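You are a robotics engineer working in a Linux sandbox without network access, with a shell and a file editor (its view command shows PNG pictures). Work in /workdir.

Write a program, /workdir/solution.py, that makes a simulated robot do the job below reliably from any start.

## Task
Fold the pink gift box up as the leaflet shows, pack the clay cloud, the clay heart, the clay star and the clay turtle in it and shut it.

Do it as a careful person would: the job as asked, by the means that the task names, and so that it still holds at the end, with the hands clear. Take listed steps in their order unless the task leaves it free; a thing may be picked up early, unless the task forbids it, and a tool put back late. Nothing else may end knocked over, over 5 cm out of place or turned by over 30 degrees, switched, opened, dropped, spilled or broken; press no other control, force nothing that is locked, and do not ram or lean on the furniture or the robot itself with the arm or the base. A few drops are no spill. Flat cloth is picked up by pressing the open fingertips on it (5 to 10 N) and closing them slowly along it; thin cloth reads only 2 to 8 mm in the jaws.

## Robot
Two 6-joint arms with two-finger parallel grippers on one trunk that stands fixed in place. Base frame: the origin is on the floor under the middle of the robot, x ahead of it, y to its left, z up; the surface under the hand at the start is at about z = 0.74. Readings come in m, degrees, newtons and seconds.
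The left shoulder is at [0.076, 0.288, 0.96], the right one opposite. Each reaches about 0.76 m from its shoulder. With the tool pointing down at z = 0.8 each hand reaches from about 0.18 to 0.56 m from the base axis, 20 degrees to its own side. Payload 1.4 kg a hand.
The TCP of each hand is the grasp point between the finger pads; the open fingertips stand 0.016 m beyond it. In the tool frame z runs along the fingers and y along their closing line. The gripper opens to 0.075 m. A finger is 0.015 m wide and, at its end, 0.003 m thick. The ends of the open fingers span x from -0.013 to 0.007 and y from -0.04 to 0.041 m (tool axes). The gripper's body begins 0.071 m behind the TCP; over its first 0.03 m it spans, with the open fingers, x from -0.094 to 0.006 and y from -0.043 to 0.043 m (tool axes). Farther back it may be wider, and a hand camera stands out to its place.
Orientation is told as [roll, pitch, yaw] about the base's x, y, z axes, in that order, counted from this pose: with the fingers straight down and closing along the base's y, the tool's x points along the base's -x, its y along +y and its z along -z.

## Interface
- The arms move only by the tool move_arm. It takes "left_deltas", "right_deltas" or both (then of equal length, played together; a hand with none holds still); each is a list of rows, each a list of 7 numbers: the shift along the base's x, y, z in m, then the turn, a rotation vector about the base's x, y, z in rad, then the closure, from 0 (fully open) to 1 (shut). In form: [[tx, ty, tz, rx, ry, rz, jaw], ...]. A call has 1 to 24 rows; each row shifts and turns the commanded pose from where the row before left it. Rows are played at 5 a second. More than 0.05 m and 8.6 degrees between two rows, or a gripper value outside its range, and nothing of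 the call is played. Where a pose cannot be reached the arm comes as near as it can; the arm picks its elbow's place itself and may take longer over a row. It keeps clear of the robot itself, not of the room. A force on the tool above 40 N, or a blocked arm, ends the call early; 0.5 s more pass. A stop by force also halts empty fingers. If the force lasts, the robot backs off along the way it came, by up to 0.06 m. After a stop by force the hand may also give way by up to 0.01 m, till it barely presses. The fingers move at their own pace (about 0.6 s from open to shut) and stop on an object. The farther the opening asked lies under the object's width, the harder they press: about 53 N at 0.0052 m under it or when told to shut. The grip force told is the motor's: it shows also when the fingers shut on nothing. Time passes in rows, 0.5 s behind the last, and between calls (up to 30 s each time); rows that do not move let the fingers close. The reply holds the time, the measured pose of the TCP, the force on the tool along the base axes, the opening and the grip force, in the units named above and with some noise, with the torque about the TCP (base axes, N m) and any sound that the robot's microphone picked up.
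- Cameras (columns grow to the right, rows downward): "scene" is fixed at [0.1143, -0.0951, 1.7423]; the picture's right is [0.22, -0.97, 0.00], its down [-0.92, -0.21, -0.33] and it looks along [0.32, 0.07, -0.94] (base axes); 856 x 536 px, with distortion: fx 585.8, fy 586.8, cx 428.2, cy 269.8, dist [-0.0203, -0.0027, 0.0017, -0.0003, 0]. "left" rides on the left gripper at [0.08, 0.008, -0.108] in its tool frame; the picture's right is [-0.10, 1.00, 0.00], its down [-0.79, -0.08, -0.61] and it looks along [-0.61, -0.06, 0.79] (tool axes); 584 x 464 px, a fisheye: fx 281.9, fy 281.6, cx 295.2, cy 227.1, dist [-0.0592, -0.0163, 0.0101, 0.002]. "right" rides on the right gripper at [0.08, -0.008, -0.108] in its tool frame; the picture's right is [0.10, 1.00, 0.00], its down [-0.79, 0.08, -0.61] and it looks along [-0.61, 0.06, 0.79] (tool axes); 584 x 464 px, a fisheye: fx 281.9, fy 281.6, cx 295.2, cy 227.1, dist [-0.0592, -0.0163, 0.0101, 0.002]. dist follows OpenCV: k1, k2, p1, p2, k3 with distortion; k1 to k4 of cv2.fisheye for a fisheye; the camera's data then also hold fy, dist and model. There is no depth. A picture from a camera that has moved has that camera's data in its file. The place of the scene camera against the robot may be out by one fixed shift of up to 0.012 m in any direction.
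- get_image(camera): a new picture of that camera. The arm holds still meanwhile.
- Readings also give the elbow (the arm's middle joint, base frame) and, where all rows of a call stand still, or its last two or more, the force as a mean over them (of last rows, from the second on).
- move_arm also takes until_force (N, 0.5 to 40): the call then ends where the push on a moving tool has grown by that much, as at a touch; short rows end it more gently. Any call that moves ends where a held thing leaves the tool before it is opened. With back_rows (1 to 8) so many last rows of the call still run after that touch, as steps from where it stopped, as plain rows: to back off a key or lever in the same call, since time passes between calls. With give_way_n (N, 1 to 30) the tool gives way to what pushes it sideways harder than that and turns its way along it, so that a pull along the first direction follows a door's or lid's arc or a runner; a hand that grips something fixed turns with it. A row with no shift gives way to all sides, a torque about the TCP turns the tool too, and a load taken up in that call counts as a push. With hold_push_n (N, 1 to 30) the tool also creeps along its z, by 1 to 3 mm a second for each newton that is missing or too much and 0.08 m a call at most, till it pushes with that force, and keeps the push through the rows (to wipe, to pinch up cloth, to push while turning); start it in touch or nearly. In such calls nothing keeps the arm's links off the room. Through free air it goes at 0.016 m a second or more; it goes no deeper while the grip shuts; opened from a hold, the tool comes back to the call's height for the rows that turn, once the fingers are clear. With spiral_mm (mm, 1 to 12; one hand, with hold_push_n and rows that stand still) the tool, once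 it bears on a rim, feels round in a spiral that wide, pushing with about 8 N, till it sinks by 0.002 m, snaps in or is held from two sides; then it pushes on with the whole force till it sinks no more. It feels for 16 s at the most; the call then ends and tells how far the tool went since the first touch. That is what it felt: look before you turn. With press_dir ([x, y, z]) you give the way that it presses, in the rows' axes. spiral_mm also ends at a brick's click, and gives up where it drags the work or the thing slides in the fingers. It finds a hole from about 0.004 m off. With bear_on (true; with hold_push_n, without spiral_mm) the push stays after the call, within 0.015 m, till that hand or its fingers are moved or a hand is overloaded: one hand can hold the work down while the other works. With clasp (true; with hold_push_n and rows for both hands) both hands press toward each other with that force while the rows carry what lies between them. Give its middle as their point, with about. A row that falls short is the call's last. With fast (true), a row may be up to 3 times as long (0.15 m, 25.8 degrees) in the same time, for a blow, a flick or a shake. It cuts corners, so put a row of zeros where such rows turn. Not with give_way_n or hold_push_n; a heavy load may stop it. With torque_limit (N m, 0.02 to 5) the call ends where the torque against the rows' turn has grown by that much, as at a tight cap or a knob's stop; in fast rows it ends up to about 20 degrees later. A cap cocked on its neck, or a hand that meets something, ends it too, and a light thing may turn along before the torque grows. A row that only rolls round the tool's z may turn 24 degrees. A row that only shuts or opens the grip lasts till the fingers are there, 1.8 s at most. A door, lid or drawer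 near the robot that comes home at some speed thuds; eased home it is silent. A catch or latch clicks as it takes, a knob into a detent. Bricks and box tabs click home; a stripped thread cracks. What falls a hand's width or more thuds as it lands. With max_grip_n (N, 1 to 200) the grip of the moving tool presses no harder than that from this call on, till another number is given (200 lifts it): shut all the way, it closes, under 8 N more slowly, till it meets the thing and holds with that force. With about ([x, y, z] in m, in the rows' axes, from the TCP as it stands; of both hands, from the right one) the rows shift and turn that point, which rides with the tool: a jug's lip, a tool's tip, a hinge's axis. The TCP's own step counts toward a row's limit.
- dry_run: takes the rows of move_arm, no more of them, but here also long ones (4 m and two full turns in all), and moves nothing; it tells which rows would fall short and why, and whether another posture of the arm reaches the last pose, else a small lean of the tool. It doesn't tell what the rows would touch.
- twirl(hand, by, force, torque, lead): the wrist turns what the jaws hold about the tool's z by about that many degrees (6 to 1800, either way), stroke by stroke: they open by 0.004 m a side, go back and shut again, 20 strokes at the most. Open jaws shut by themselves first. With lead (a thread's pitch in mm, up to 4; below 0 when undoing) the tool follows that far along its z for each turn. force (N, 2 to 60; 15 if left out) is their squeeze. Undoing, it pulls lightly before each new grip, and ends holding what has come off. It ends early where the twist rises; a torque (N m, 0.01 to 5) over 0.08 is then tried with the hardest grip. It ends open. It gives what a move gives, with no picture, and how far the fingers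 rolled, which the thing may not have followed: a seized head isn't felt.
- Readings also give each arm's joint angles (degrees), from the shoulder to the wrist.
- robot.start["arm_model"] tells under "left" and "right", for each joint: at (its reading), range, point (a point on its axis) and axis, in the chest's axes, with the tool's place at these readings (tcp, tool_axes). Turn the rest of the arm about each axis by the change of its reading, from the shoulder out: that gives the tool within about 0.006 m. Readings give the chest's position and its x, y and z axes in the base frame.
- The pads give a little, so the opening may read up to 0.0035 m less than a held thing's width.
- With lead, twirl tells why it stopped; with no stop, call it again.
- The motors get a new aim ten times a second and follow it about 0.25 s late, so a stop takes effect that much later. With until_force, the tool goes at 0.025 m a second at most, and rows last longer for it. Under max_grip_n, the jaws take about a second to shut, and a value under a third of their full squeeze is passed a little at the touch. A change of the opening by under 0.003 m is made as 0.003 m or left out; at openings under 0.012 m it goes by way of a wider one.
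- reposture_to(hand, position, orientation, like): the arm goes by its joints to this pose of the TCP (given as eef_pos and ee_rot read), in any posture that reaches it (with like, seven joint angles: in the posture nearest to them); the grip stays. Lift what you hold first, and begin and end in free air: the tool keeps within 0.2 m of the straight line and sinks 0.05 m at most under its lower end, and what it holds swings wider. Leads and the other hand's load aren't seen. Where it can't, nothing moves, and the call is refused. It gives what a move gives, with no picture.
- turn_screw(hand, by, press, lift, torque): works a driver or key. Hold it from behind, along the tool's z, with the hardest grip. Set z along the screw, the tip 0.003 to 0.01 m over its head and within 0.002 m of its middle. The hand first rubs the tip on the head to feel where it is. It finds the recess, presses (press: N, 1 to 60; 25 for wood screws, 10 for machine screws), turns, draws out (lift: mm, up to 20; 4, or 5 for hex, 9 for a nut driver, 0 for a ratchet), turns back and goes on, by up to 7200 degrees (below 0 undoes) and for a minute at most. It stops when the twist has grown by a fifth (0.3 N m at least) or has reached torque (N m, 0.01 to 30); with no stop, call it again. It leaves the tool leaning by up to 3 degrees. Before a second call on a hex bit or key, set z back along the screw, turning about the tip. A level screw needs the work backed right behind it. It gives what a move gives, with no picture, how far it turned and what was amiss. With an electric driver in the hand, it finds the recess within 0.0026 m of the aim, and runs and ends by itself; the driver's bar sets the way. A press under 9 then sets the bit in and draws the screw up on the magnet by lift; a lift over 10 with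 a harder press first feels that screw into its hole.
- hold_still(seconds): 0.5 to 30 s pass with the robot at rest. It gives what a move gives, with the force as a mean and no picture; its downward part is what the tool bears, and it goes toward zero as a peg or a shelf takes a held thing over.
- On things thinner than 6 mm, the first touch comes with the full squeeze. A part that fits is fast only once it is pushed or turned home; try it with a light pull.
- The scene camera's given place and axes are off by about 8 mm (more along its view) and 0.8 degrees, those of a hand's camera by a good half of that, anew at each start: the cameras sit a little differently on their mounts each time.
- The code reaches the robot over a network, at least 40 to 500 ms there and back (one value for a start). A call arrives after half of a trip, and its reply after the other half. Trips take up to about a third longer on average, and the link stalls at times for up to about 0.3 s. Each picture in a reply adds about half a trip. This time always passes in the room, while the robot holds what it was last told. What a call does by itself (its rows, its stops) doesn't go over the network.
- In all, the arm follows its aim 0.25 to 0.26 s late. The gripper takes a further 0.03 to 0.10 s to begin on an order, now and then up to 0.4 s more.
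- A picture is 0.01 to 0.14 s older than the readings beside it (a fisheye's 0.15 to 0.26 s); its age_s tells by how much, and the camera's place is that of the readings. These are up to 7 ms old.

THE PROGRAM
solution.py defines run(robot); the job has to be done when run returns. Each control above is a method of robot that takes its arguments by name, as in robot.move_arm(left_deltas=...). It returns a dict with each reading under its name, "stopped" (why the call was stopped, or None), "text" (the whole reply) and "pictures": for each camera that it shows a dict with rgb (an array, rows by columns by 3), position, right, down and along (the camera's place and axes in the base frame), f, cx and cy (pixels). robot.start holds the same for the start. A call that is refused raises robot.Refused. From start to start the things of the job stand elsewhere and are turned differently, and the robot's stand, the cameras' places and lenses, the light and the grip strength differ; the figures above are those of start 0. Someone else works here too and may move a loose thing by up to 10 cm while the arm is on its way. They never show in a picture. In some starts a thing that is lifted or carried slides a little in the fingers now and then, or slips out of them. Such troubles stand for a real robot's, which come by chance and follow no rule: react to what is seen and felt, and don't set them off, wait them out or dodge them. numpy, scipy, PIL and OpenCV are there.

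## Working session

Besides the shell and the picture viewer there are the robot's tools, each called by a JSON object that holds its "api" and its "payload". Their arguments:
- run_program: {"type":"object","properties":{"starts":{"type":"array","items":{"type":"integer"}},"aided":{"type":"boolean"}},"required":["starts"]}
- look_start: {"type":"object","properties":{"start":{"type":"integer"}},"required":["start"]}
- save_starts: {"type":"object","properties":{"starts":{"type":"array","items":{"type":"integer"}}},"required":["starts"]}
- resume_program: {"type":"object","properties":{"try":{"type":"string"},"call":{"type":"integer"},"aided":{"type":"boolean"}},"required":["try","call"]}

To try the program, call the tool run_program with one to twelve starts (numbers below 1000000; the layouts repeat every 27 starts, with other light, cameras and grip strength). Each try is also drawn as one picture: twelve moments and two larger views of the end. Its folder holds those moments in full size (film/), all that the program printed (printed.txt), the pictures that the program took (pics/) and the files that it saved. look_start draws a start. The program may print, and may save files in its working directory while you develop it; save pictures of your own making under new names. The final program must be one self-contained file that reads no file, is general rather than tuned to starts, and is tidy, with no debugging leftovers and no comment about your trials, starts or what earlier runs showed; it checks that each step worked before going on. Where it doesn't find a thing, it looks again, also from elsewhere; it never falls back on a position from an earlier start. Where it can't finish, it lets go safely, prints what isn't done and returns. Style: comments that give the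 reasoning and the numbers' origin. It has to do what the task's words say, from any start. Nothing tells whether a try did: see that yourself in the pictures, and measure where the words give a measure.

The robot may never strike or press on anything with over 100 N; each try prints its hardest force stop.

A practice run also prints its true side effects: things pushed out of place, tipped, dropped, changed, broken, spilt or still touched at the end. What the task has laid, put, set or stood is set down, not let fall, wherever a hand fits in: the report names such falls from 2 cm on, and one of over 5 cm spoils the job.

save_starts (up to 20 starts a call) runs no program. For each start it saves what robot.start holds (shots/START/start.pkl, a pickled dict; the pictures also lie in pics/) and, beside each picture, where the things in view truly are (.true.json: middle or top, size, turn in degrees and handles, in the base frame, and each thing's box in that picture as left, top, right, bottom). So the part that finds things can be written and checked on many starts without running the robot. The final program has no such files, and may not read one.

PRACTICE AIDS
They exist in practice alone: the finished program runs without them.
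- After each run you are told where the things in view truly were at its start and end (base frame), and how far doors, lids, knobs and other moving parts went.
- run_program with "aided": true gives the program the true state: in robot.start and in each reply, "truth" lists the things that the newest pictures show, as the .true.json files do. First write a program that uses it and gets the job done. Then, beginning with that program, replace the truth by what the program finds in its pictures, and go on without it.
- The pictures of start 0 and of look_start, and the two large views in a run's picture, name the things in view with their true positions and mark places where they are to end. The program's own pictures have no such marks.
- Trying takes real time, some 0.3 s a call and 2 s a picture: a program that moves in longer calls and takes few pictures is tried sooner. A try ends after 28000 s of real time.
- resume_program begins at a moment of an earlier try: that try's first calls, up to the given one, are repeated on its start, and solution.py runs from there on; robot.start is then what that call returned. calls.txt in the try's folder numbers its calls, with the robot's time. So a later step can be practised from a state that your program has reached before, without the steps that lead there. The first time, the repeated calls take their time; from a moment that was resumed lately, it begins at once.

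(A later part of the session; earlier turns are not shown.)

```bash
cd /workdir; ls; ls src dev; wc -l src/*
```

```text
MUJOCO_LOG.TXT
__pycache__
dev
old
pics
runs
shots
solution.py
src
start0
dev:
build.sh
c1.pkl
c1.py
c2.py
calib.pkl
calib.py
calib2.py
dry.py
e1.py
e10.py
e11.py
e12.py
e13.py
e14.py
e15.py
e2.py
e3.py
e4.py
e5.py
e6.py
e7.py
e8.py
e9.py
f.sh
lg.sh
lib.py
mk.sh
old_a_base.py
p1.py
p2.py
rect.py
rl.py
sheet.py
stiff.py
t1.py
t10.py
t11.py
t12.py
t13.py
t14.py
t15.py
t16.py
t17.py
t18.py
t19.py
t2.py
t20.py
t3.py
t4.py
t5.py
t6.py
t7.py
t8.py
t9.py
tj.py
tj.sh
tw.py
twin.py
two.sh
u1.py
u2.py
u3.py
u4.py
v1.py
v2.py
v3.py
x_lab.py
x_log.py
x_ops.py
x_simple.py
x_truth.py

src:
a_base.py
b_card.py
c_arm.py
d_sight.py
e_work.py
f_steps.py
g_job.py
   183 src/a_base.py
   149 src/b_card.py
   266 src/c_arm.py
   408 src/d_sight.py
   342 src/e_work.py
   395 src/f_steps.py
   246 src/g_job.py
  1989 total
```

```bash
cd /workdir; cat src/a_base.py src/b_card.py
```

```text
import collections
import contextlib
import itertools

import cv2
import numpy as np
from scipy import ndimage
from scipy.spatial.distance import cdist
from scipy.spatial.transform import Rotation

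# ---------------------------------------------------------------------------
# Geometry. Lengths are in m, poses are 4 x 4 matrices; most functions also
# take whole arrays of them.
# ---------------------------------------------------------------------------
AHEAD, LEFT, UP = np.eye(3)
TOOL_DOWN = np.diag([-1.0, 1.0, -1.0])  # the tool's axes at roll = pitch = yaw = 0


class Trouble(Exception):
    """A step cannot go on as planned."""


def turn(rotvec):
    return cv2.Rodrigues(np.asarray(rotvec, float))[0]


def rotvec(matrix):
    return Rotation.from_matrix(matrix).as_rotvec()


def about(axis, degrees):
    turns = Rotation.from_rotvec(np.outer(np.radians(degrees), axis))
    return turns.as_matrix().reshape(np.shape(degrees) + (3, 3))


def pose(rotation, position=(0, 0, 0)):
    out = np.zeros(np.broadcast_shapes(np.shape(rotation)[:-2], np.shape(position)[:-1]) + (4, 4))
    out[..., :3, :3], out[..., :3, 3], out[..., 3, 3] = rotation, position, 1
    return out


def shift(vector):
    return pose(np.eye(3), vector)


def inverse(frame):
    return np.linalg.inv(frame)


def apply(frame, points):
    if np.ndim(points) == 1:
        return frame[..., :3, :3] @ points + frame[..., :3, 3]
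    return points @ np.swapaxes(frame[..., :3, :3], -1, -2) + frame[..., None, :3, 3]


def hinge(point, axis, degrees):
    rotation = turn(np.radians(degrees) * np.asarray(axis))
    return pose(rotation, point - rotation @ point)


def between(a, b, share):
    return pose(turn(share * rotvec(b[:3, :3] @ a[:3, :3].T)) @ a[:3, :3],
                a[:3, 3] + share * (b[:3, 3] - a[:3, 3]))


def gap(a, b):
    """Shift and turn, in the common axes, that lead from pose a to pose b."""
    return np.concatenate([b[:3, 3] - a[:3, 3], rotvec(b[:3, :3] @ a[:3, :3].T)])


def norm(vector):
    return np.linalg.norm(vector, axis=-1)


def unit(vector):
    return np.asarray(vector, float) / norm(vector)[..., None]


def dot(a, b):
    return (a * b).sum(-1)


def sincos(degrees):
    return np.sin(np.radians(degrees)), np.cos(np.radians(degrees))


class Chain:
    """One arm: a yaw joint, three pitch joints in one upright plane, a wrist yaw and a roll."""
    REAL = [0, 1, 3, 4, 5, 6]  # the third of the seven readings belongs to no joint

    def __init__(self, model, chest):
        at = np.radians(model["at"])[self.REAL]
        points = np.array(model["point"])[self.REAL] + chest
        self.low, self.high = np.radians(model["range"])[self.REAL].T
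        self.foot = points[0] * [1, 1, 0]
        # The axes of the last two joints meet in the wrist's centre.
        axes = unit(np.array(model["axis"])[self.REAL])
        wrist = points[4] + axes[4] * ((points[5] - points[4]) @ axes[4])
        self.wrist = np.array(model["tool_axes"]) @ (wrist - chest - model["tcp"])
        # Places in the arm's plane are complex numbers: outward + i * upward.
        flat = [(p - self.foot) @ (np.cross(axes[1], UP) + 1j * UP) for p in (*points[1:4], wrist)]
        self.shoulder = flat[0]
        self.links = np.diff(flat) * np.exp(1j * np.cumsum(at[1:4]))

    def forward(self, joints):
        """The tool's pose; shoulder, elbow, wrist joint and wrist centre; the joints' axes."""
        sin, cos = np.sin(joints)[..., None], np.cos(joints)[..., None]
        out = cos[..., 0, :] * AHEAD + sin[..., 0, :] * LEFT
        across = cos[..., 0, :] * LEFT - sin[..., 0, :] * AHEAD
        pitches = np.exp(-1j * np.cumsum(joints[..., 1:4], -1))
        flat = self.shoulder + (self.links * pitches) @ np.triu(np.ones((3, 4)), 1)
        points = self.foot + flat.real[..., None] * out[..., None, :] + flat.imag[..., None] * UP
        fifth = pitches[..., 2:].real * out + pitches[..., 2:].imag * UP
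        straight = pitches[..., 2:].real * UP - pitches[..., 2:].imag * out
        z = straight * sin[..., 4, :] + across * cos[..., 4, :]
        side = straight * cos[..., 4, :] - across * sin[..., 4, :]
        rotation = np.stack([cos[..., 5, :] * fifth - sin[..., 5, :] * side,
                             -sin[..., 5, :] * fifth - cos[..., 5, :] * side, z], -1)
        tool = pose(rotation, points[..., 3, :] - rotation @ self.wrist)
        return tool, points, np.stack([UP + 0 * z, across, across, across, fifth, z], -2)

    def solve(self, tool):
        """The joints for a pose, and the degrees that the elbow has to spare before it is straight."""
        wrist = apply(tool, self.wrist) - self.foot
        yaw = np.arctan2(wrist[..., 1], wrist[..., 0])
        level = (tool[..., 0, :3] + 1j * tool[..., 1, :3]) * np.exp(-1j * yaw)[..., None]
        out, across, up = level.real, level.imag, tool[..., 2, :3]  # of the tool's three axes
        pitch = np.pi - np.arctan2(out[..., 2], -up[..., 2])
        fifth = np.cos(pitch)[..., None] * out - np.sin(pitch)[..., None] * up  # in tool axes
        span = norm(wrist[..., :2]) + 1j * wrist[..., 2] - self.links[2] * np.exp(-1j * pitch) - self.shoulder
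        upper, lower = np.abs(self.links[:2])
        cosine = (abs(span) ** 2 - upper ** 2 - lower ** 2) / (2 * upper * lower)
        bend = np.arccos(np.clip(cosine, -1, 1))
        rise = np.angle(span) + np.angle(upper + lower * np.exp(1j * bend))
        second = np.angle(self.links[0]) - rise
        third = np.angle(self.links[1]) - (rise - bend) - second
        joints = np.stack([yaw, second, third, pitch - second - third, np.arccos(np.clip(across[..., 2], -1, 1)),
                           np.arctan2(-fifth[..., 1], fifth[..., 0])], -1)
        return joints, np.degrees(2 * (0.97 - cosine))

    def jacobian(self, joints, point):
        """How a point of the tool moves with each joint (6 x 3); times a force, the motors' torques."""
        _, points, axes = self.forward(joints)
        return np.cross(axes, point - np.array([self.foot, *points, points[3]]))


class View:
    """One picture with its lens; frame is the camera's pose as told."""

    def __init__(self, picture):
        self.rgb = picture["rgb"]
        axes = np.array([picture["right"], picture["down"], picture["along"]], float).T
        self.frame = pose(Rotation.from_matrix(axes).as_matrix(), picture["position"])
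        self.focal = np.array([picture["f"], picture.get("fy", picture["f"])])
        self.centre = np.array([picture["cx"], picture["cy"]])
        self.fisheye = picture.get("model") == "fisheye"
        self.dist = np.append(picture.get("dist", []), np.zeros(5))[:5]

    def project(self, points):
        """Pixels of points given in the camera's axes."""
        k = self.dist
        xy, z = points[..., :2], points[..., 2]
        if self.fisheye:
            r = np.maximum(np.hypot(xy[..., 0], xy[..., 1]), 1e-9)
            t = np.minimum(np.arctan2(r, z), 1.5)
            s = t * t
            flat = xy * (t * (1 + s * (k[0] + s * (k[1] + s * (k[2] + s * k[3])))) / r)[..., None]
        else:
            a, b = np.moveaxis(np.clip(xy / np.maximum(z, 1e-3)[..., None], -1.8, 1.8), -1, 0)
            s = a * a + b * b
            radial = 1 + s * (k[0] + s * (k[1] + s * k[4]))
            flat = np.stack([a * radial + 2 * k[2] * a * b + k[3] * (s + 2 * a * a),
                             b * radial + k[2] * (s + 2 * b * b) + 2 * k[3] * a * b], -1)
        return flat * self.focal + self.centre

    def rays(self, pixels):
        """Unit rays, in the camera's axes, through these pixels."""
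        flat = ((np.asarray(pixels, float) - self.centre) / self.focal).reshape(-1, 1, 2)
        if self.fisheye:
            flat = cv2.fisheye.undistortPoints(flat, np.eye(3), self.dist[:4])
        else:
            flat = cv2.undistortPoints(flat, np.eye(3), self.dist)
        return unit(np.column_stack([flat[:, 0], np.ones(len(flat))]))


# ---------------------------------------------------------------------------
# The card. Its own axes: origin on the table under the middle of the box's
# floor, x toward the lid, y to the left, z up. The cut is given in mm, as
# measured on rectified pictures of the flat blank.
# ---------------------------------------------------------------------------
TABLE = 0.74
CARD = 0.0028  # thickness


def mirrored(half):
    return half + [(x, -y) for x, y in half[::-1]]


def cut():
    """Each panel: parent, the middle of its crease, the way it lies from there, outline."""
    panels = {
        "floor": (None, (0, 0), (1, 0), mirrored([(81.5, 76.5), (-81.5, 76.5)])),
        "front": ("floor", (-81.5, 0), (-1, 0), mirrored([(-81.5, 77.7), (-132.5, 77.7)])),
        "rim": ("front", (-132.5, 0), (-1, 0), mirrored([(-132.5, 73.5), (-139.5, 73.5)])),
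        "inner": ("rim", (-139.5, 0), (-1, 0), mirrored(
            [(-139.5, 73.5), (-187.8, 70.5), (-187.8, 59), (-190.6, 57.5), (-190.6, 25.5), (-187.8, 24)])),
        "back": ("floor", (81.5, 0), (1, 0), mirrored([(132.5, 77.7), (81.5, 77.7)])),
        "lid": ("back", (132.5, 0), (1, 0), mirrored([(286, 73), (132.5, 73)])),
        "flap": ("lid", (286, 0), (1, 0), mirrored([(329.5, 56), (286, 67)])),
    }
    for name, s in (("left", 1), ("right", -1)):
        def side(outline):
            return [(x, s * y) for x, y in outline][::s]
        panels[name + " side"] = ("floor", (0, s * 76.5), (0, s), side(
            [(79, 76.5), (79, 127.8), (-79, 127.8), (-79, 76.5)]))
        panels[name + " front ear"] = (name + " side", (-78, s * 102.5), (-1, 0), side(
            [(-79, 79), (-79, 126), (-118, 126), (-137.5, 116), (-137.5, 79)]))
        panels[name + " back ear"] = (name + " side", (78, s * 102.5), (1, 0), side(
            [(136.5, 80), (136.5, 116), (117, 126), (79, 126), (79, 80)]))
        panels[name + " wing"] = ("lid", (209, s * 71.8), (0, s), side(
            [(278.8, 73), (263.7, 115.2), (187, 115), (172, 109), (158, 100), (145, 88), (139, 73)]))
    return panels


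class Panel:
    def __init__(self, parent, crease, outward, outline):
        self.parent = parent
        self.crease = np.array([crease[0] / 1000, crease[1] / 1000, CARD / 2])
        self.outward = np.array([*outward, 0.0])
        self.axis = np.cross(self.outward, UP)  # a positive angle folds the panel up
        # Crease axes: x outward, y along the crease, z to the box's inside.
        self.axes = pose(np.column_stack([self.outward, -self.axis, UP]), self.crease)
        self.outline = np.array(outline) / 1000  # anticlockwise
        # The convex hull as eight half planes (normal, offset); some come twice.
        hull = cv2.convexHull(self.outline.astype("float32"))[:, 0].astype(float)
        normals = unit((np.roll(hull, -1, 0) - hull)[:, ::-1] * [1, -1])
        self.bounds = np.resize(np.column_stack([normals, dot(normals, hull)]), (8, 3))
        rim = np.vstack([np.linspace(a, b, 1 + int(norm(b - a) / 0.03), endpoint=False)
                         for a, b in zip(hull, np.roll(hull, -1, 0))])
        self.rim = np.column_stack([rim, np.zeros(len(rim))])

    def holds(self, points):
        """Which of these points of the flat blank lie on this panel."""
        x, y = points[..., 0, None], points[..., 1, None]
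        (ax, ay), (bx, by) = self.outline.T, np.roll(self.outline, -1, 0).T
        crossed = ((ay > y) != (by > y)) & (x < ax + (y - ay) * (bx - ax) / (by - ay + 1e-12))
        return crossed.sum(-1) % 2 == 1


PANELS = {name: Panel(*data) for name, data in cut().items()}
NAMES = list(PANELS)
FOLDS = NAMES[1:]
BOUNDS = np.array([panel.bounds.T for panel in PANELS.values()])


def outlines():
    """Points along the cut edges and creases: panel number, place, outward normal, and whether it is a cut edge."""
    found = []
    for number, panel in enumerate(PANELS.values()):
        for a, b in zip(panel.outline, np.roll(panel.outline, -1, 0)):
            count, normal = round(norm(b - a) / 0.007), unit([b[1] - a[1], a[0] - b[0]])
            for point in np.linspace(a, b, 2 * count + 1)[1::2]:
                is_cut = not any(other.holds(point + 0.0008 * normal) for other in PANELS.values())
                if is_cut or panel.parent and PANELS[panel.parent].holds(point + 0.0008 * normal):
                    found.append((number, [*point, 0], [*normal, 0], is_cut))
    return map(np.array, zip(*found))


EDGE_PANEL, EDGE_POINT, EDGE_NORMAL, EDGE_CUT = outlines()


def place_at(x, y, heading):
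    return pose(about(UP, heading), np.stack(np.broadcast_arrays(x, y, TABLE), -1))


def flat_place(frame):
    return np.array([*frame[:2, 3], np.degrees(np.arctan2(frame[1, 0], frame[0, 0]))])


def kept(deepest):
    """The angle at which a crease rests after it was held for some seconds at this angle.

    Measured: it is elastic for 13 degrees, and springs back by half a degree more for each degree it keeps.
    """
    return max(0.0, (deepest - 13) / 1.52)


class Card:
    """The floor's pose and every crease's angle in degrees."""

    def __init__(self, frame, angles=None):
        self.frame = frame
        self.angles = dict.fromkeys(FOLDS, 0.0) | (angles or {})
        self.frames = {"floor": frame}  # for each panel, from the flat blank to where it now is
        for name in FOLDS:
            panel = PANELS[name]
            self.frames[name] = self.frames[panel.parent] @ hinge(panel.crease, panel.axis, self.angles[name])
        self.onto = np.array(list(self.frames.values()))
        self.into = inverse(self.onto)

    def bent(self, angles):
        return Card(self.frame, self.angles | angles)

    def at(self, frame):
        return Card(frame, self.angles)

    def toward(self, other, share):
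        return Card(between(self.frame, other.frame, share),
                    {name: angle + share * (other.angles[name] - angle) for name, angle in self.angles.items()})

    def axes(self, name):
        """The crease axes of a panel as they have turned with it."""
        return self.frames[name] @ PANELS[name].axes

    def rims(self):
        return np.vstack([apply(self.frames[name], panel.rim) for name, panel in PANELS.items()])

    def clearance(self, balls, ignore=()):
        """How far these balls (x, y, z, radius) are from the card."""
        heeded = [name not in ignore for name in NAMES]
        local = apply(self.into[heeded], balls[:, :3])
        beside = (local[..., :2] @ BOUNDS[heeded, :2] - BOUNDS[heeded, 2:]).max(-1, initial=0)
        over = np.maximum(np.abs(local[..., 2] - CARD / 2) - CARD / 2, 0)
        return (np.hypot(beside, over) - balls[:, 3]).min(initial=1)

    def ranges(self, eye, points):
        """For the rays from the eye to these points: at what share of the way they first meet the card."""
        start, ends = apply(self.into, eye)[:, None], apply(self.into, points)
        shares = (CARD / 2 - start[..., 2]) / (ends[..., 2] - start[..., 2] + 1e-12)
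        met = start[..., :2] + shares[..., None] * (ends - start)[..., :2]
        inside = (met @ BOUNDS[:, :2] - BOUNDS[:, 2:]).max(-1) < 0.001
        return np.where(inside & (shares > 0), shares, np.inf).min(0)
```

```bash
cd /workdir; cat src/c_arm.py
```

```text
# ---------------------------------------------------------------------------
# The arms
# ---------------------------------------------------------------------------
OPEN = 0.075
TIP = np.array([0.0, 0.0, 0.016])  # between the fingers' ends, in tool axes
GAINS = np.array([80, 80, 80, 10, 10, 10.0])  # N m per rad by which a joint yields
LAG = np.radians([0.3, 0.55, 0.55, 0.4, 0.42, 0.38])  # how far friction keeps a joint behind
STAND = (0.18, 0.93)  # the plate that the arms stand on ends at this x and lies under this z
# The parts of a hand that stick out most, as balls: camera, the body's corners, motor, wrist, fingertips.
BULK = np.array([(0.085, 0, -0.112, 0.022), *[(x, y, -0.086, 0.016) for x in (-0.08, -0.008) for y in (-0.028, 0.028)],
                 (-0.044, 0, -0.14, 0.034), (-0.044, 0, -0.185, 0.042), (0, 0, -0.02, 0.01)])


def hand_balls(opening, tool=np.eye(4)):
    """The gripper as balls (x, y, z, radius)."""
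    balls = []
    for depth in (0.001, 0.012, 0.026, 0.042, 0.06, 0.076):
        # A finger is a pyramid: its back slants by 45 degrees, its outer face by 16.
        radius = 0.0015 + 0.145 * depth
        for x in np.linspace(0.006 - radius, radius - 0.009 - depth, 2 + int(depth / 0.018)):
            balls += [(x, s * (opening / 2 + radius), TIP[2] - depth, radius) for s in (1, -1)]
    balls += [(x, y, -0.086, 0.016) for x in (-0.08, -0.056, -0.032, -0.008) for y in (-0.028, 0, 0.028)]
    balls += [(-0.044, 0, z, 0.034) for z in (-0.115, -0.14, -0.166)]  # the motor
    balls += [(x, 0, -0.115, 0.01) for x in (0, 0.02, 0.04, 0.06)] + [BULK[0]]  # the camera on its stalk
    return moved(np.array(balls), tool)


def moved(balls, frame):
    return np.column_stack([apply(frame, balls[:, :3]), balls[:, 3]])


def apart(balls, others):
    return (cdist(balls[:, :3], others[:, :3]) - balls[:, 3:] - others[:, 3]).min(initial=1)


def from_stand(points):
    return np.maximum(points[..., 0] - STAND[0], points[..., 2] - STAND[1])


def backed(tool, distance):
    return tool @ shift([0, 0, -distance])


class Aim:
    """A pose of the tool, the force that a point of it is to put on the world there, and the jaws' opening."""

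    def __init__(self, tool, force=(0, 0, 0), point=TIP, opening=None):
        self.tool, self.force, self.point = tool, np.array(force, float), np.array(point, float)
        self.opening = opening

    def toward(self, other, share):
        opening = None if other.opening is None else self.opening + share * (other.opening - self.opening)
        return Aim(between(self.tool, other.tool, share), self.force + share * (other.force - self.force),
                   other.point, opening)

    def within(self, frame):
        """This aim, which was given in the axes of a frame."""
        return Aim(frame @ self.tool, frame[:3, :3] @ self.force, self.point, self.opening)

    def pushing(self, force):
        return Aim(self.tool, force, self.point, self.opening)


class Arm:
    def __init__(self, name, start):
        self.name = name
        self.side = 1 if name == "left" else -1
        self.chain = Chain(start["arm_model"][name], np.array(start["chest position"]))
        self.offsets = np.zeros(6)  # true joints minus read joints
        self.trim = np.zeros(6)  # what the command needs besides, as learnt from the readings
        self.note(start)
        self.mount = inverse(self.reading) @ View(start["pictures"][name]).frame
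        self.wanted_opening = OPEN
        self.restart()

    def note(self, reply):
        angles = Rotation.from_euler("xyz", reply[self.name + "_ee_rot"], degrees=True)
        self.reading = pose(angles.as_matrix() @ TOOL_DOWN, reply[self.name + "_eef_pos"])
        self.joints = self.chain.solve(self.reading)[0]
        self.opening = reply[self.name + "_opening"]

    def restart(self):
        """After a stop the robot counts the next rows from where the tool stands."""
        self.command = self.reading
        self.goal = self.loaded = self.joints
        self.way = np.zeros(6)
        self.force, self.point = np.zeros(3), TIP

    @property
    def tool(self):
        return self.chain.forward(self.joints + self.offsets)[0]

    @property
    def aim(self):
        return Aim(self.chain.forward(self.goal + self.offsets)[0], self.force, self.point, self.wanted_opening)

    def solve(self, tool):
        """True joints for a pose, and the degrees to spare; the robot limits the joints as it reads them."""
        joints, spare = self.chain.solve(tool)
        read = joints - self.offsets
        room = np.minimum(np.minimum(joints, read) - self.chain.low, self.chain.high - np.maximum(joints, read))
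        return joints, np.minimum(spare, np.degrees(room.min(-1)))

    def spare(self, tool):
        return self.solve(tool)[1]

    def command_for(self, aim):
        """The pose to ask for: beyond the aim by what the soft joints yield and their friction takes."""
        joints = self.chain.solve(aim.tool)[0]
        self.goal, self.force, self.point = joints - self.offsets, aim.force, aim.point
        if aim.opening is not None:
            self.wanted_opening = aim.opening
        loaded = self.goal + self.chain.jacobian(joints, apply(aim.tool, aim.point)) @ aim.force / GAINS
        self.way = np.clip(self.way + (loaded - self.loaded) / np.radians(0.25), -1, 1)
        self.loaded = loaded
        return self.chain.forward(np.clip(loaded + self.trim + LAG * self.way, self.chain.low, self.chain.high))[0]

    def balls(self, joints=None, hand=None):
        """The whole arm as balls, at these true joints or where it was sent."""
        tool, (shoulder, elbow, wrist, centre), _ = self.chain.forward(
            self.goal + self.offsets if joints is None else joints)
        links = np.vstack([np.linspace(shoulder, elbow, 5)[2:], np.linspace(elbow, wrist, 6)[1:],
                           (wrist + centre) / 2])
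        return np.vstack([moved(hand_balls(self.wanted_opening) if hand is None else hand, tool),
                          np.column_stack([links, np.full(len(links), 0.042)])])


def route(arm, end, clearance, margin=0.02):
    """Joint waypoints to the end; near its ends a route may be as tight as they are."""
    chain, start = arm.chain, arm.goal + arm.offsets
    ends = [(joints, clearance(joints)) for joints in (start, end)]
    levers = np.array([0.45, 0.45, 0.4, 0.25, 0.2, 0.12])  # m of the hand's way for each rad

    def length(*path):
        return norm(np.diff(path, axis=0) * levers).sum()

    def free(a, b):
        count = int(length(a, b) / 0.012) + 1
        for share in sorted(np.arange(1, count + 1) / count, key=lambda share: abs(share - 0.5)):
            joints = a + share * (b - a)
            if clearance(joints) < min(margin, *(tight - 0.002 + 0.15 * length(joints, q) for q, tight in ends)):
                return False
        return True

    def exits(joints):
        """The pose itself, and places straight back from it or above it that can be had freely."""
        tool = chain.forward(joints)[0]
        found = [[joints]]
        for way in (UP, -tool[:3, 2]):
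            path = [joints]
            for distance in (0.02, 0.05, 0.09, 0.14):
                farther, spare = arm.solve(shift(way * distance) @ tool)
                if spare < 3 or not free(path[-1], farther):
                    break
                path = path + [farther]
                found.append(path)
        return found

    outs, ins = exits(start), [path[::-1] for path in exits(end)]
    for out, back in sorted(itertools.product(outs, ins), key=lambda pair: length(*pair[0], *pair[1])):
        if free(out[-1], back[0]):
            return out + back
    chance = np.random.default_rng(0)
    for attempt in range(900):
        out, back = outs[chance.integers(len(outs))], ins[chance.integers(len(ins))]
        via = (out[-1] + back[0]) / 2 + chance.normal(size=6) * (0.03 + attempt / 6000) / levers
        if arm.spare(chain.forward(via)[0]) > 5 and (via > chain.low).all() and (via < chain.high).all() \
                and clearance(via) > margin and free(out[-1], via) and free(via, back[0]):
            return out + [via] + back
    raise Trouble(f"no free way for the {arm.name} arm")


class Rig:
    """Both arms, moved by aims in the true base frame."""

    def __init__(self, robot):
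        self.robot = robot
        self.left, self.right = self.arms = Arm("left", robot.start), Arm("right", robot.start)
        self.heard = ""

    def other(self, arm):
        return self.right if arm is self.left else self.left

    def move(self, paths, step=0.012, rest=0, **options):
        """Takes each arm through its aims, in step with the other; step is the way per row in m."""
        paths = {arm: aims if isinstance(aims, list) else [aims] for arm, aims in paths.items()}
        for arm, aims in paths.items():
            if arm.spare(np.array([aim.tool for aim in aims])).min() < -3:
                raise Trouble(f"the {arm.name} hand cannot reach that far")
        rows = {arm: [] for arm in paths}
        for number in range(max(map(len, paths.values()))):
            legs = {arm: (arm.aim, aims[min(number, len(aims) - 1)]) for arm, aims in paths.items()}
            count = 1 + int(max(max(norm(gap(a.tool, b.tool) * [1, 1, 1, 0.15, 0.15, 0.15]) / step,
                                    norm(b.force - a.force) / 8) for a, b in legs.values()))
            for share in np.arange(1, count + 1) / count:
                self.add_rows(rows, {arm: arm.command_for(a.toward(b, share)) for arm, (a, b) in legs.items()})
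        for _ in range(rest):
            self.add_rows(rows, {arm: arm.command for arm in paths})
        self.play(rows, options)

    @staticmethod
    def add_rows(rows, commands):
        deltas = {arm: gap(arm.command, command) for arm, command in commands.items()}
        # A row may be 0.05 m and 0.15 rad long.
        count = 1 + int(max(max(norm(d[:3]) / 0.049, norm(d[3:]) / 0.148) for d in deltas.values()))
        for arm, delta in deltas.items():
            rows[arm] += [[*map(float, delta / count), float(np.clip(1 - arm.wanted_opening / OPEN, 0, 1))]] * count
            arm.command = commands[arm]

    def play(self, rows, options):
        total = len(next(iter(rows.values())))
        size = -(-total // -(-total // 24))
        for first in range(0, total, size):
            try:
                reply = self.robot.move_arm(
                    **{arm.name + "_deltas": rows[arm][first:first + size] for arm in rows}, **options)
                why = reply["stopped"] or next((key for key in reply if "out of reach" in key), None)
            except self.robot.Refused as refusal:
                reply, why = self.robot.hold_still(seconds=0.5), str(refusal)
            self.note(reply)
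            if why:
                for arm in rows:
                    arm.restart()
                raise Trouble(why)

    def note(self, reply):
        self.heard += reply.get("heard") or ""
        for arm in self.arms:
            arm.note(reply)

    def wait(self, seconds):
        self.note(self.robot.hold_still(seconds=seconds))

    def settle(self, arm, within=0.0015):
        """In free air: brings the fingertips nearer to their aim than friction left them."""
        for _ in range(3):
            if norm(apply(arm.tool, TIP) - apply(arm.aim.tool, TIP)) < within:
                return
            miss = np.clip(arm.goal - arm.joints, -0.02, 0.02)
            arm.way = np.where(np.abs(miss) > np.radians(0.15), np.sign(miss), arm.way)
            arm.trim = np.clip(arm.trim + miss, -0.03, 0.03)
            self.move({arm: arm.aim}, rest=1)

    def jaws(self, arm, opening, **options):
        arm.wanted_opening = opening
        self.move({arm: arm.aim}, rest=3, **options)

    def steer(self, arm, aim, force, most=8.0):
        """Takes a fingertip to its aim against a load, by pushing harder while it lags; gives the force it took."""
        for _ in range(3):
            try:
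                self.move({arm: aim.pushing(force)}, step=0.008)
            except Trouble as trouble:
                # Card that slides between the fingers counts for the robot as a lost load.
                if "left the tool" not in str(trouble):
                    raise
            place = apply(aim.tool, aim.point)
            miss = place - apply(arm.tool, aim.point)
            if norm(miss) < 0.002:
                break
            levers = arm.chain.jacobian(arm.joints + arm.offsets, place)
            force = force + 0.7 * np.linalg.solve(levers.T / GAINS @ levers, miss)
            force *= min(1, most / norm(force))
        return force
```

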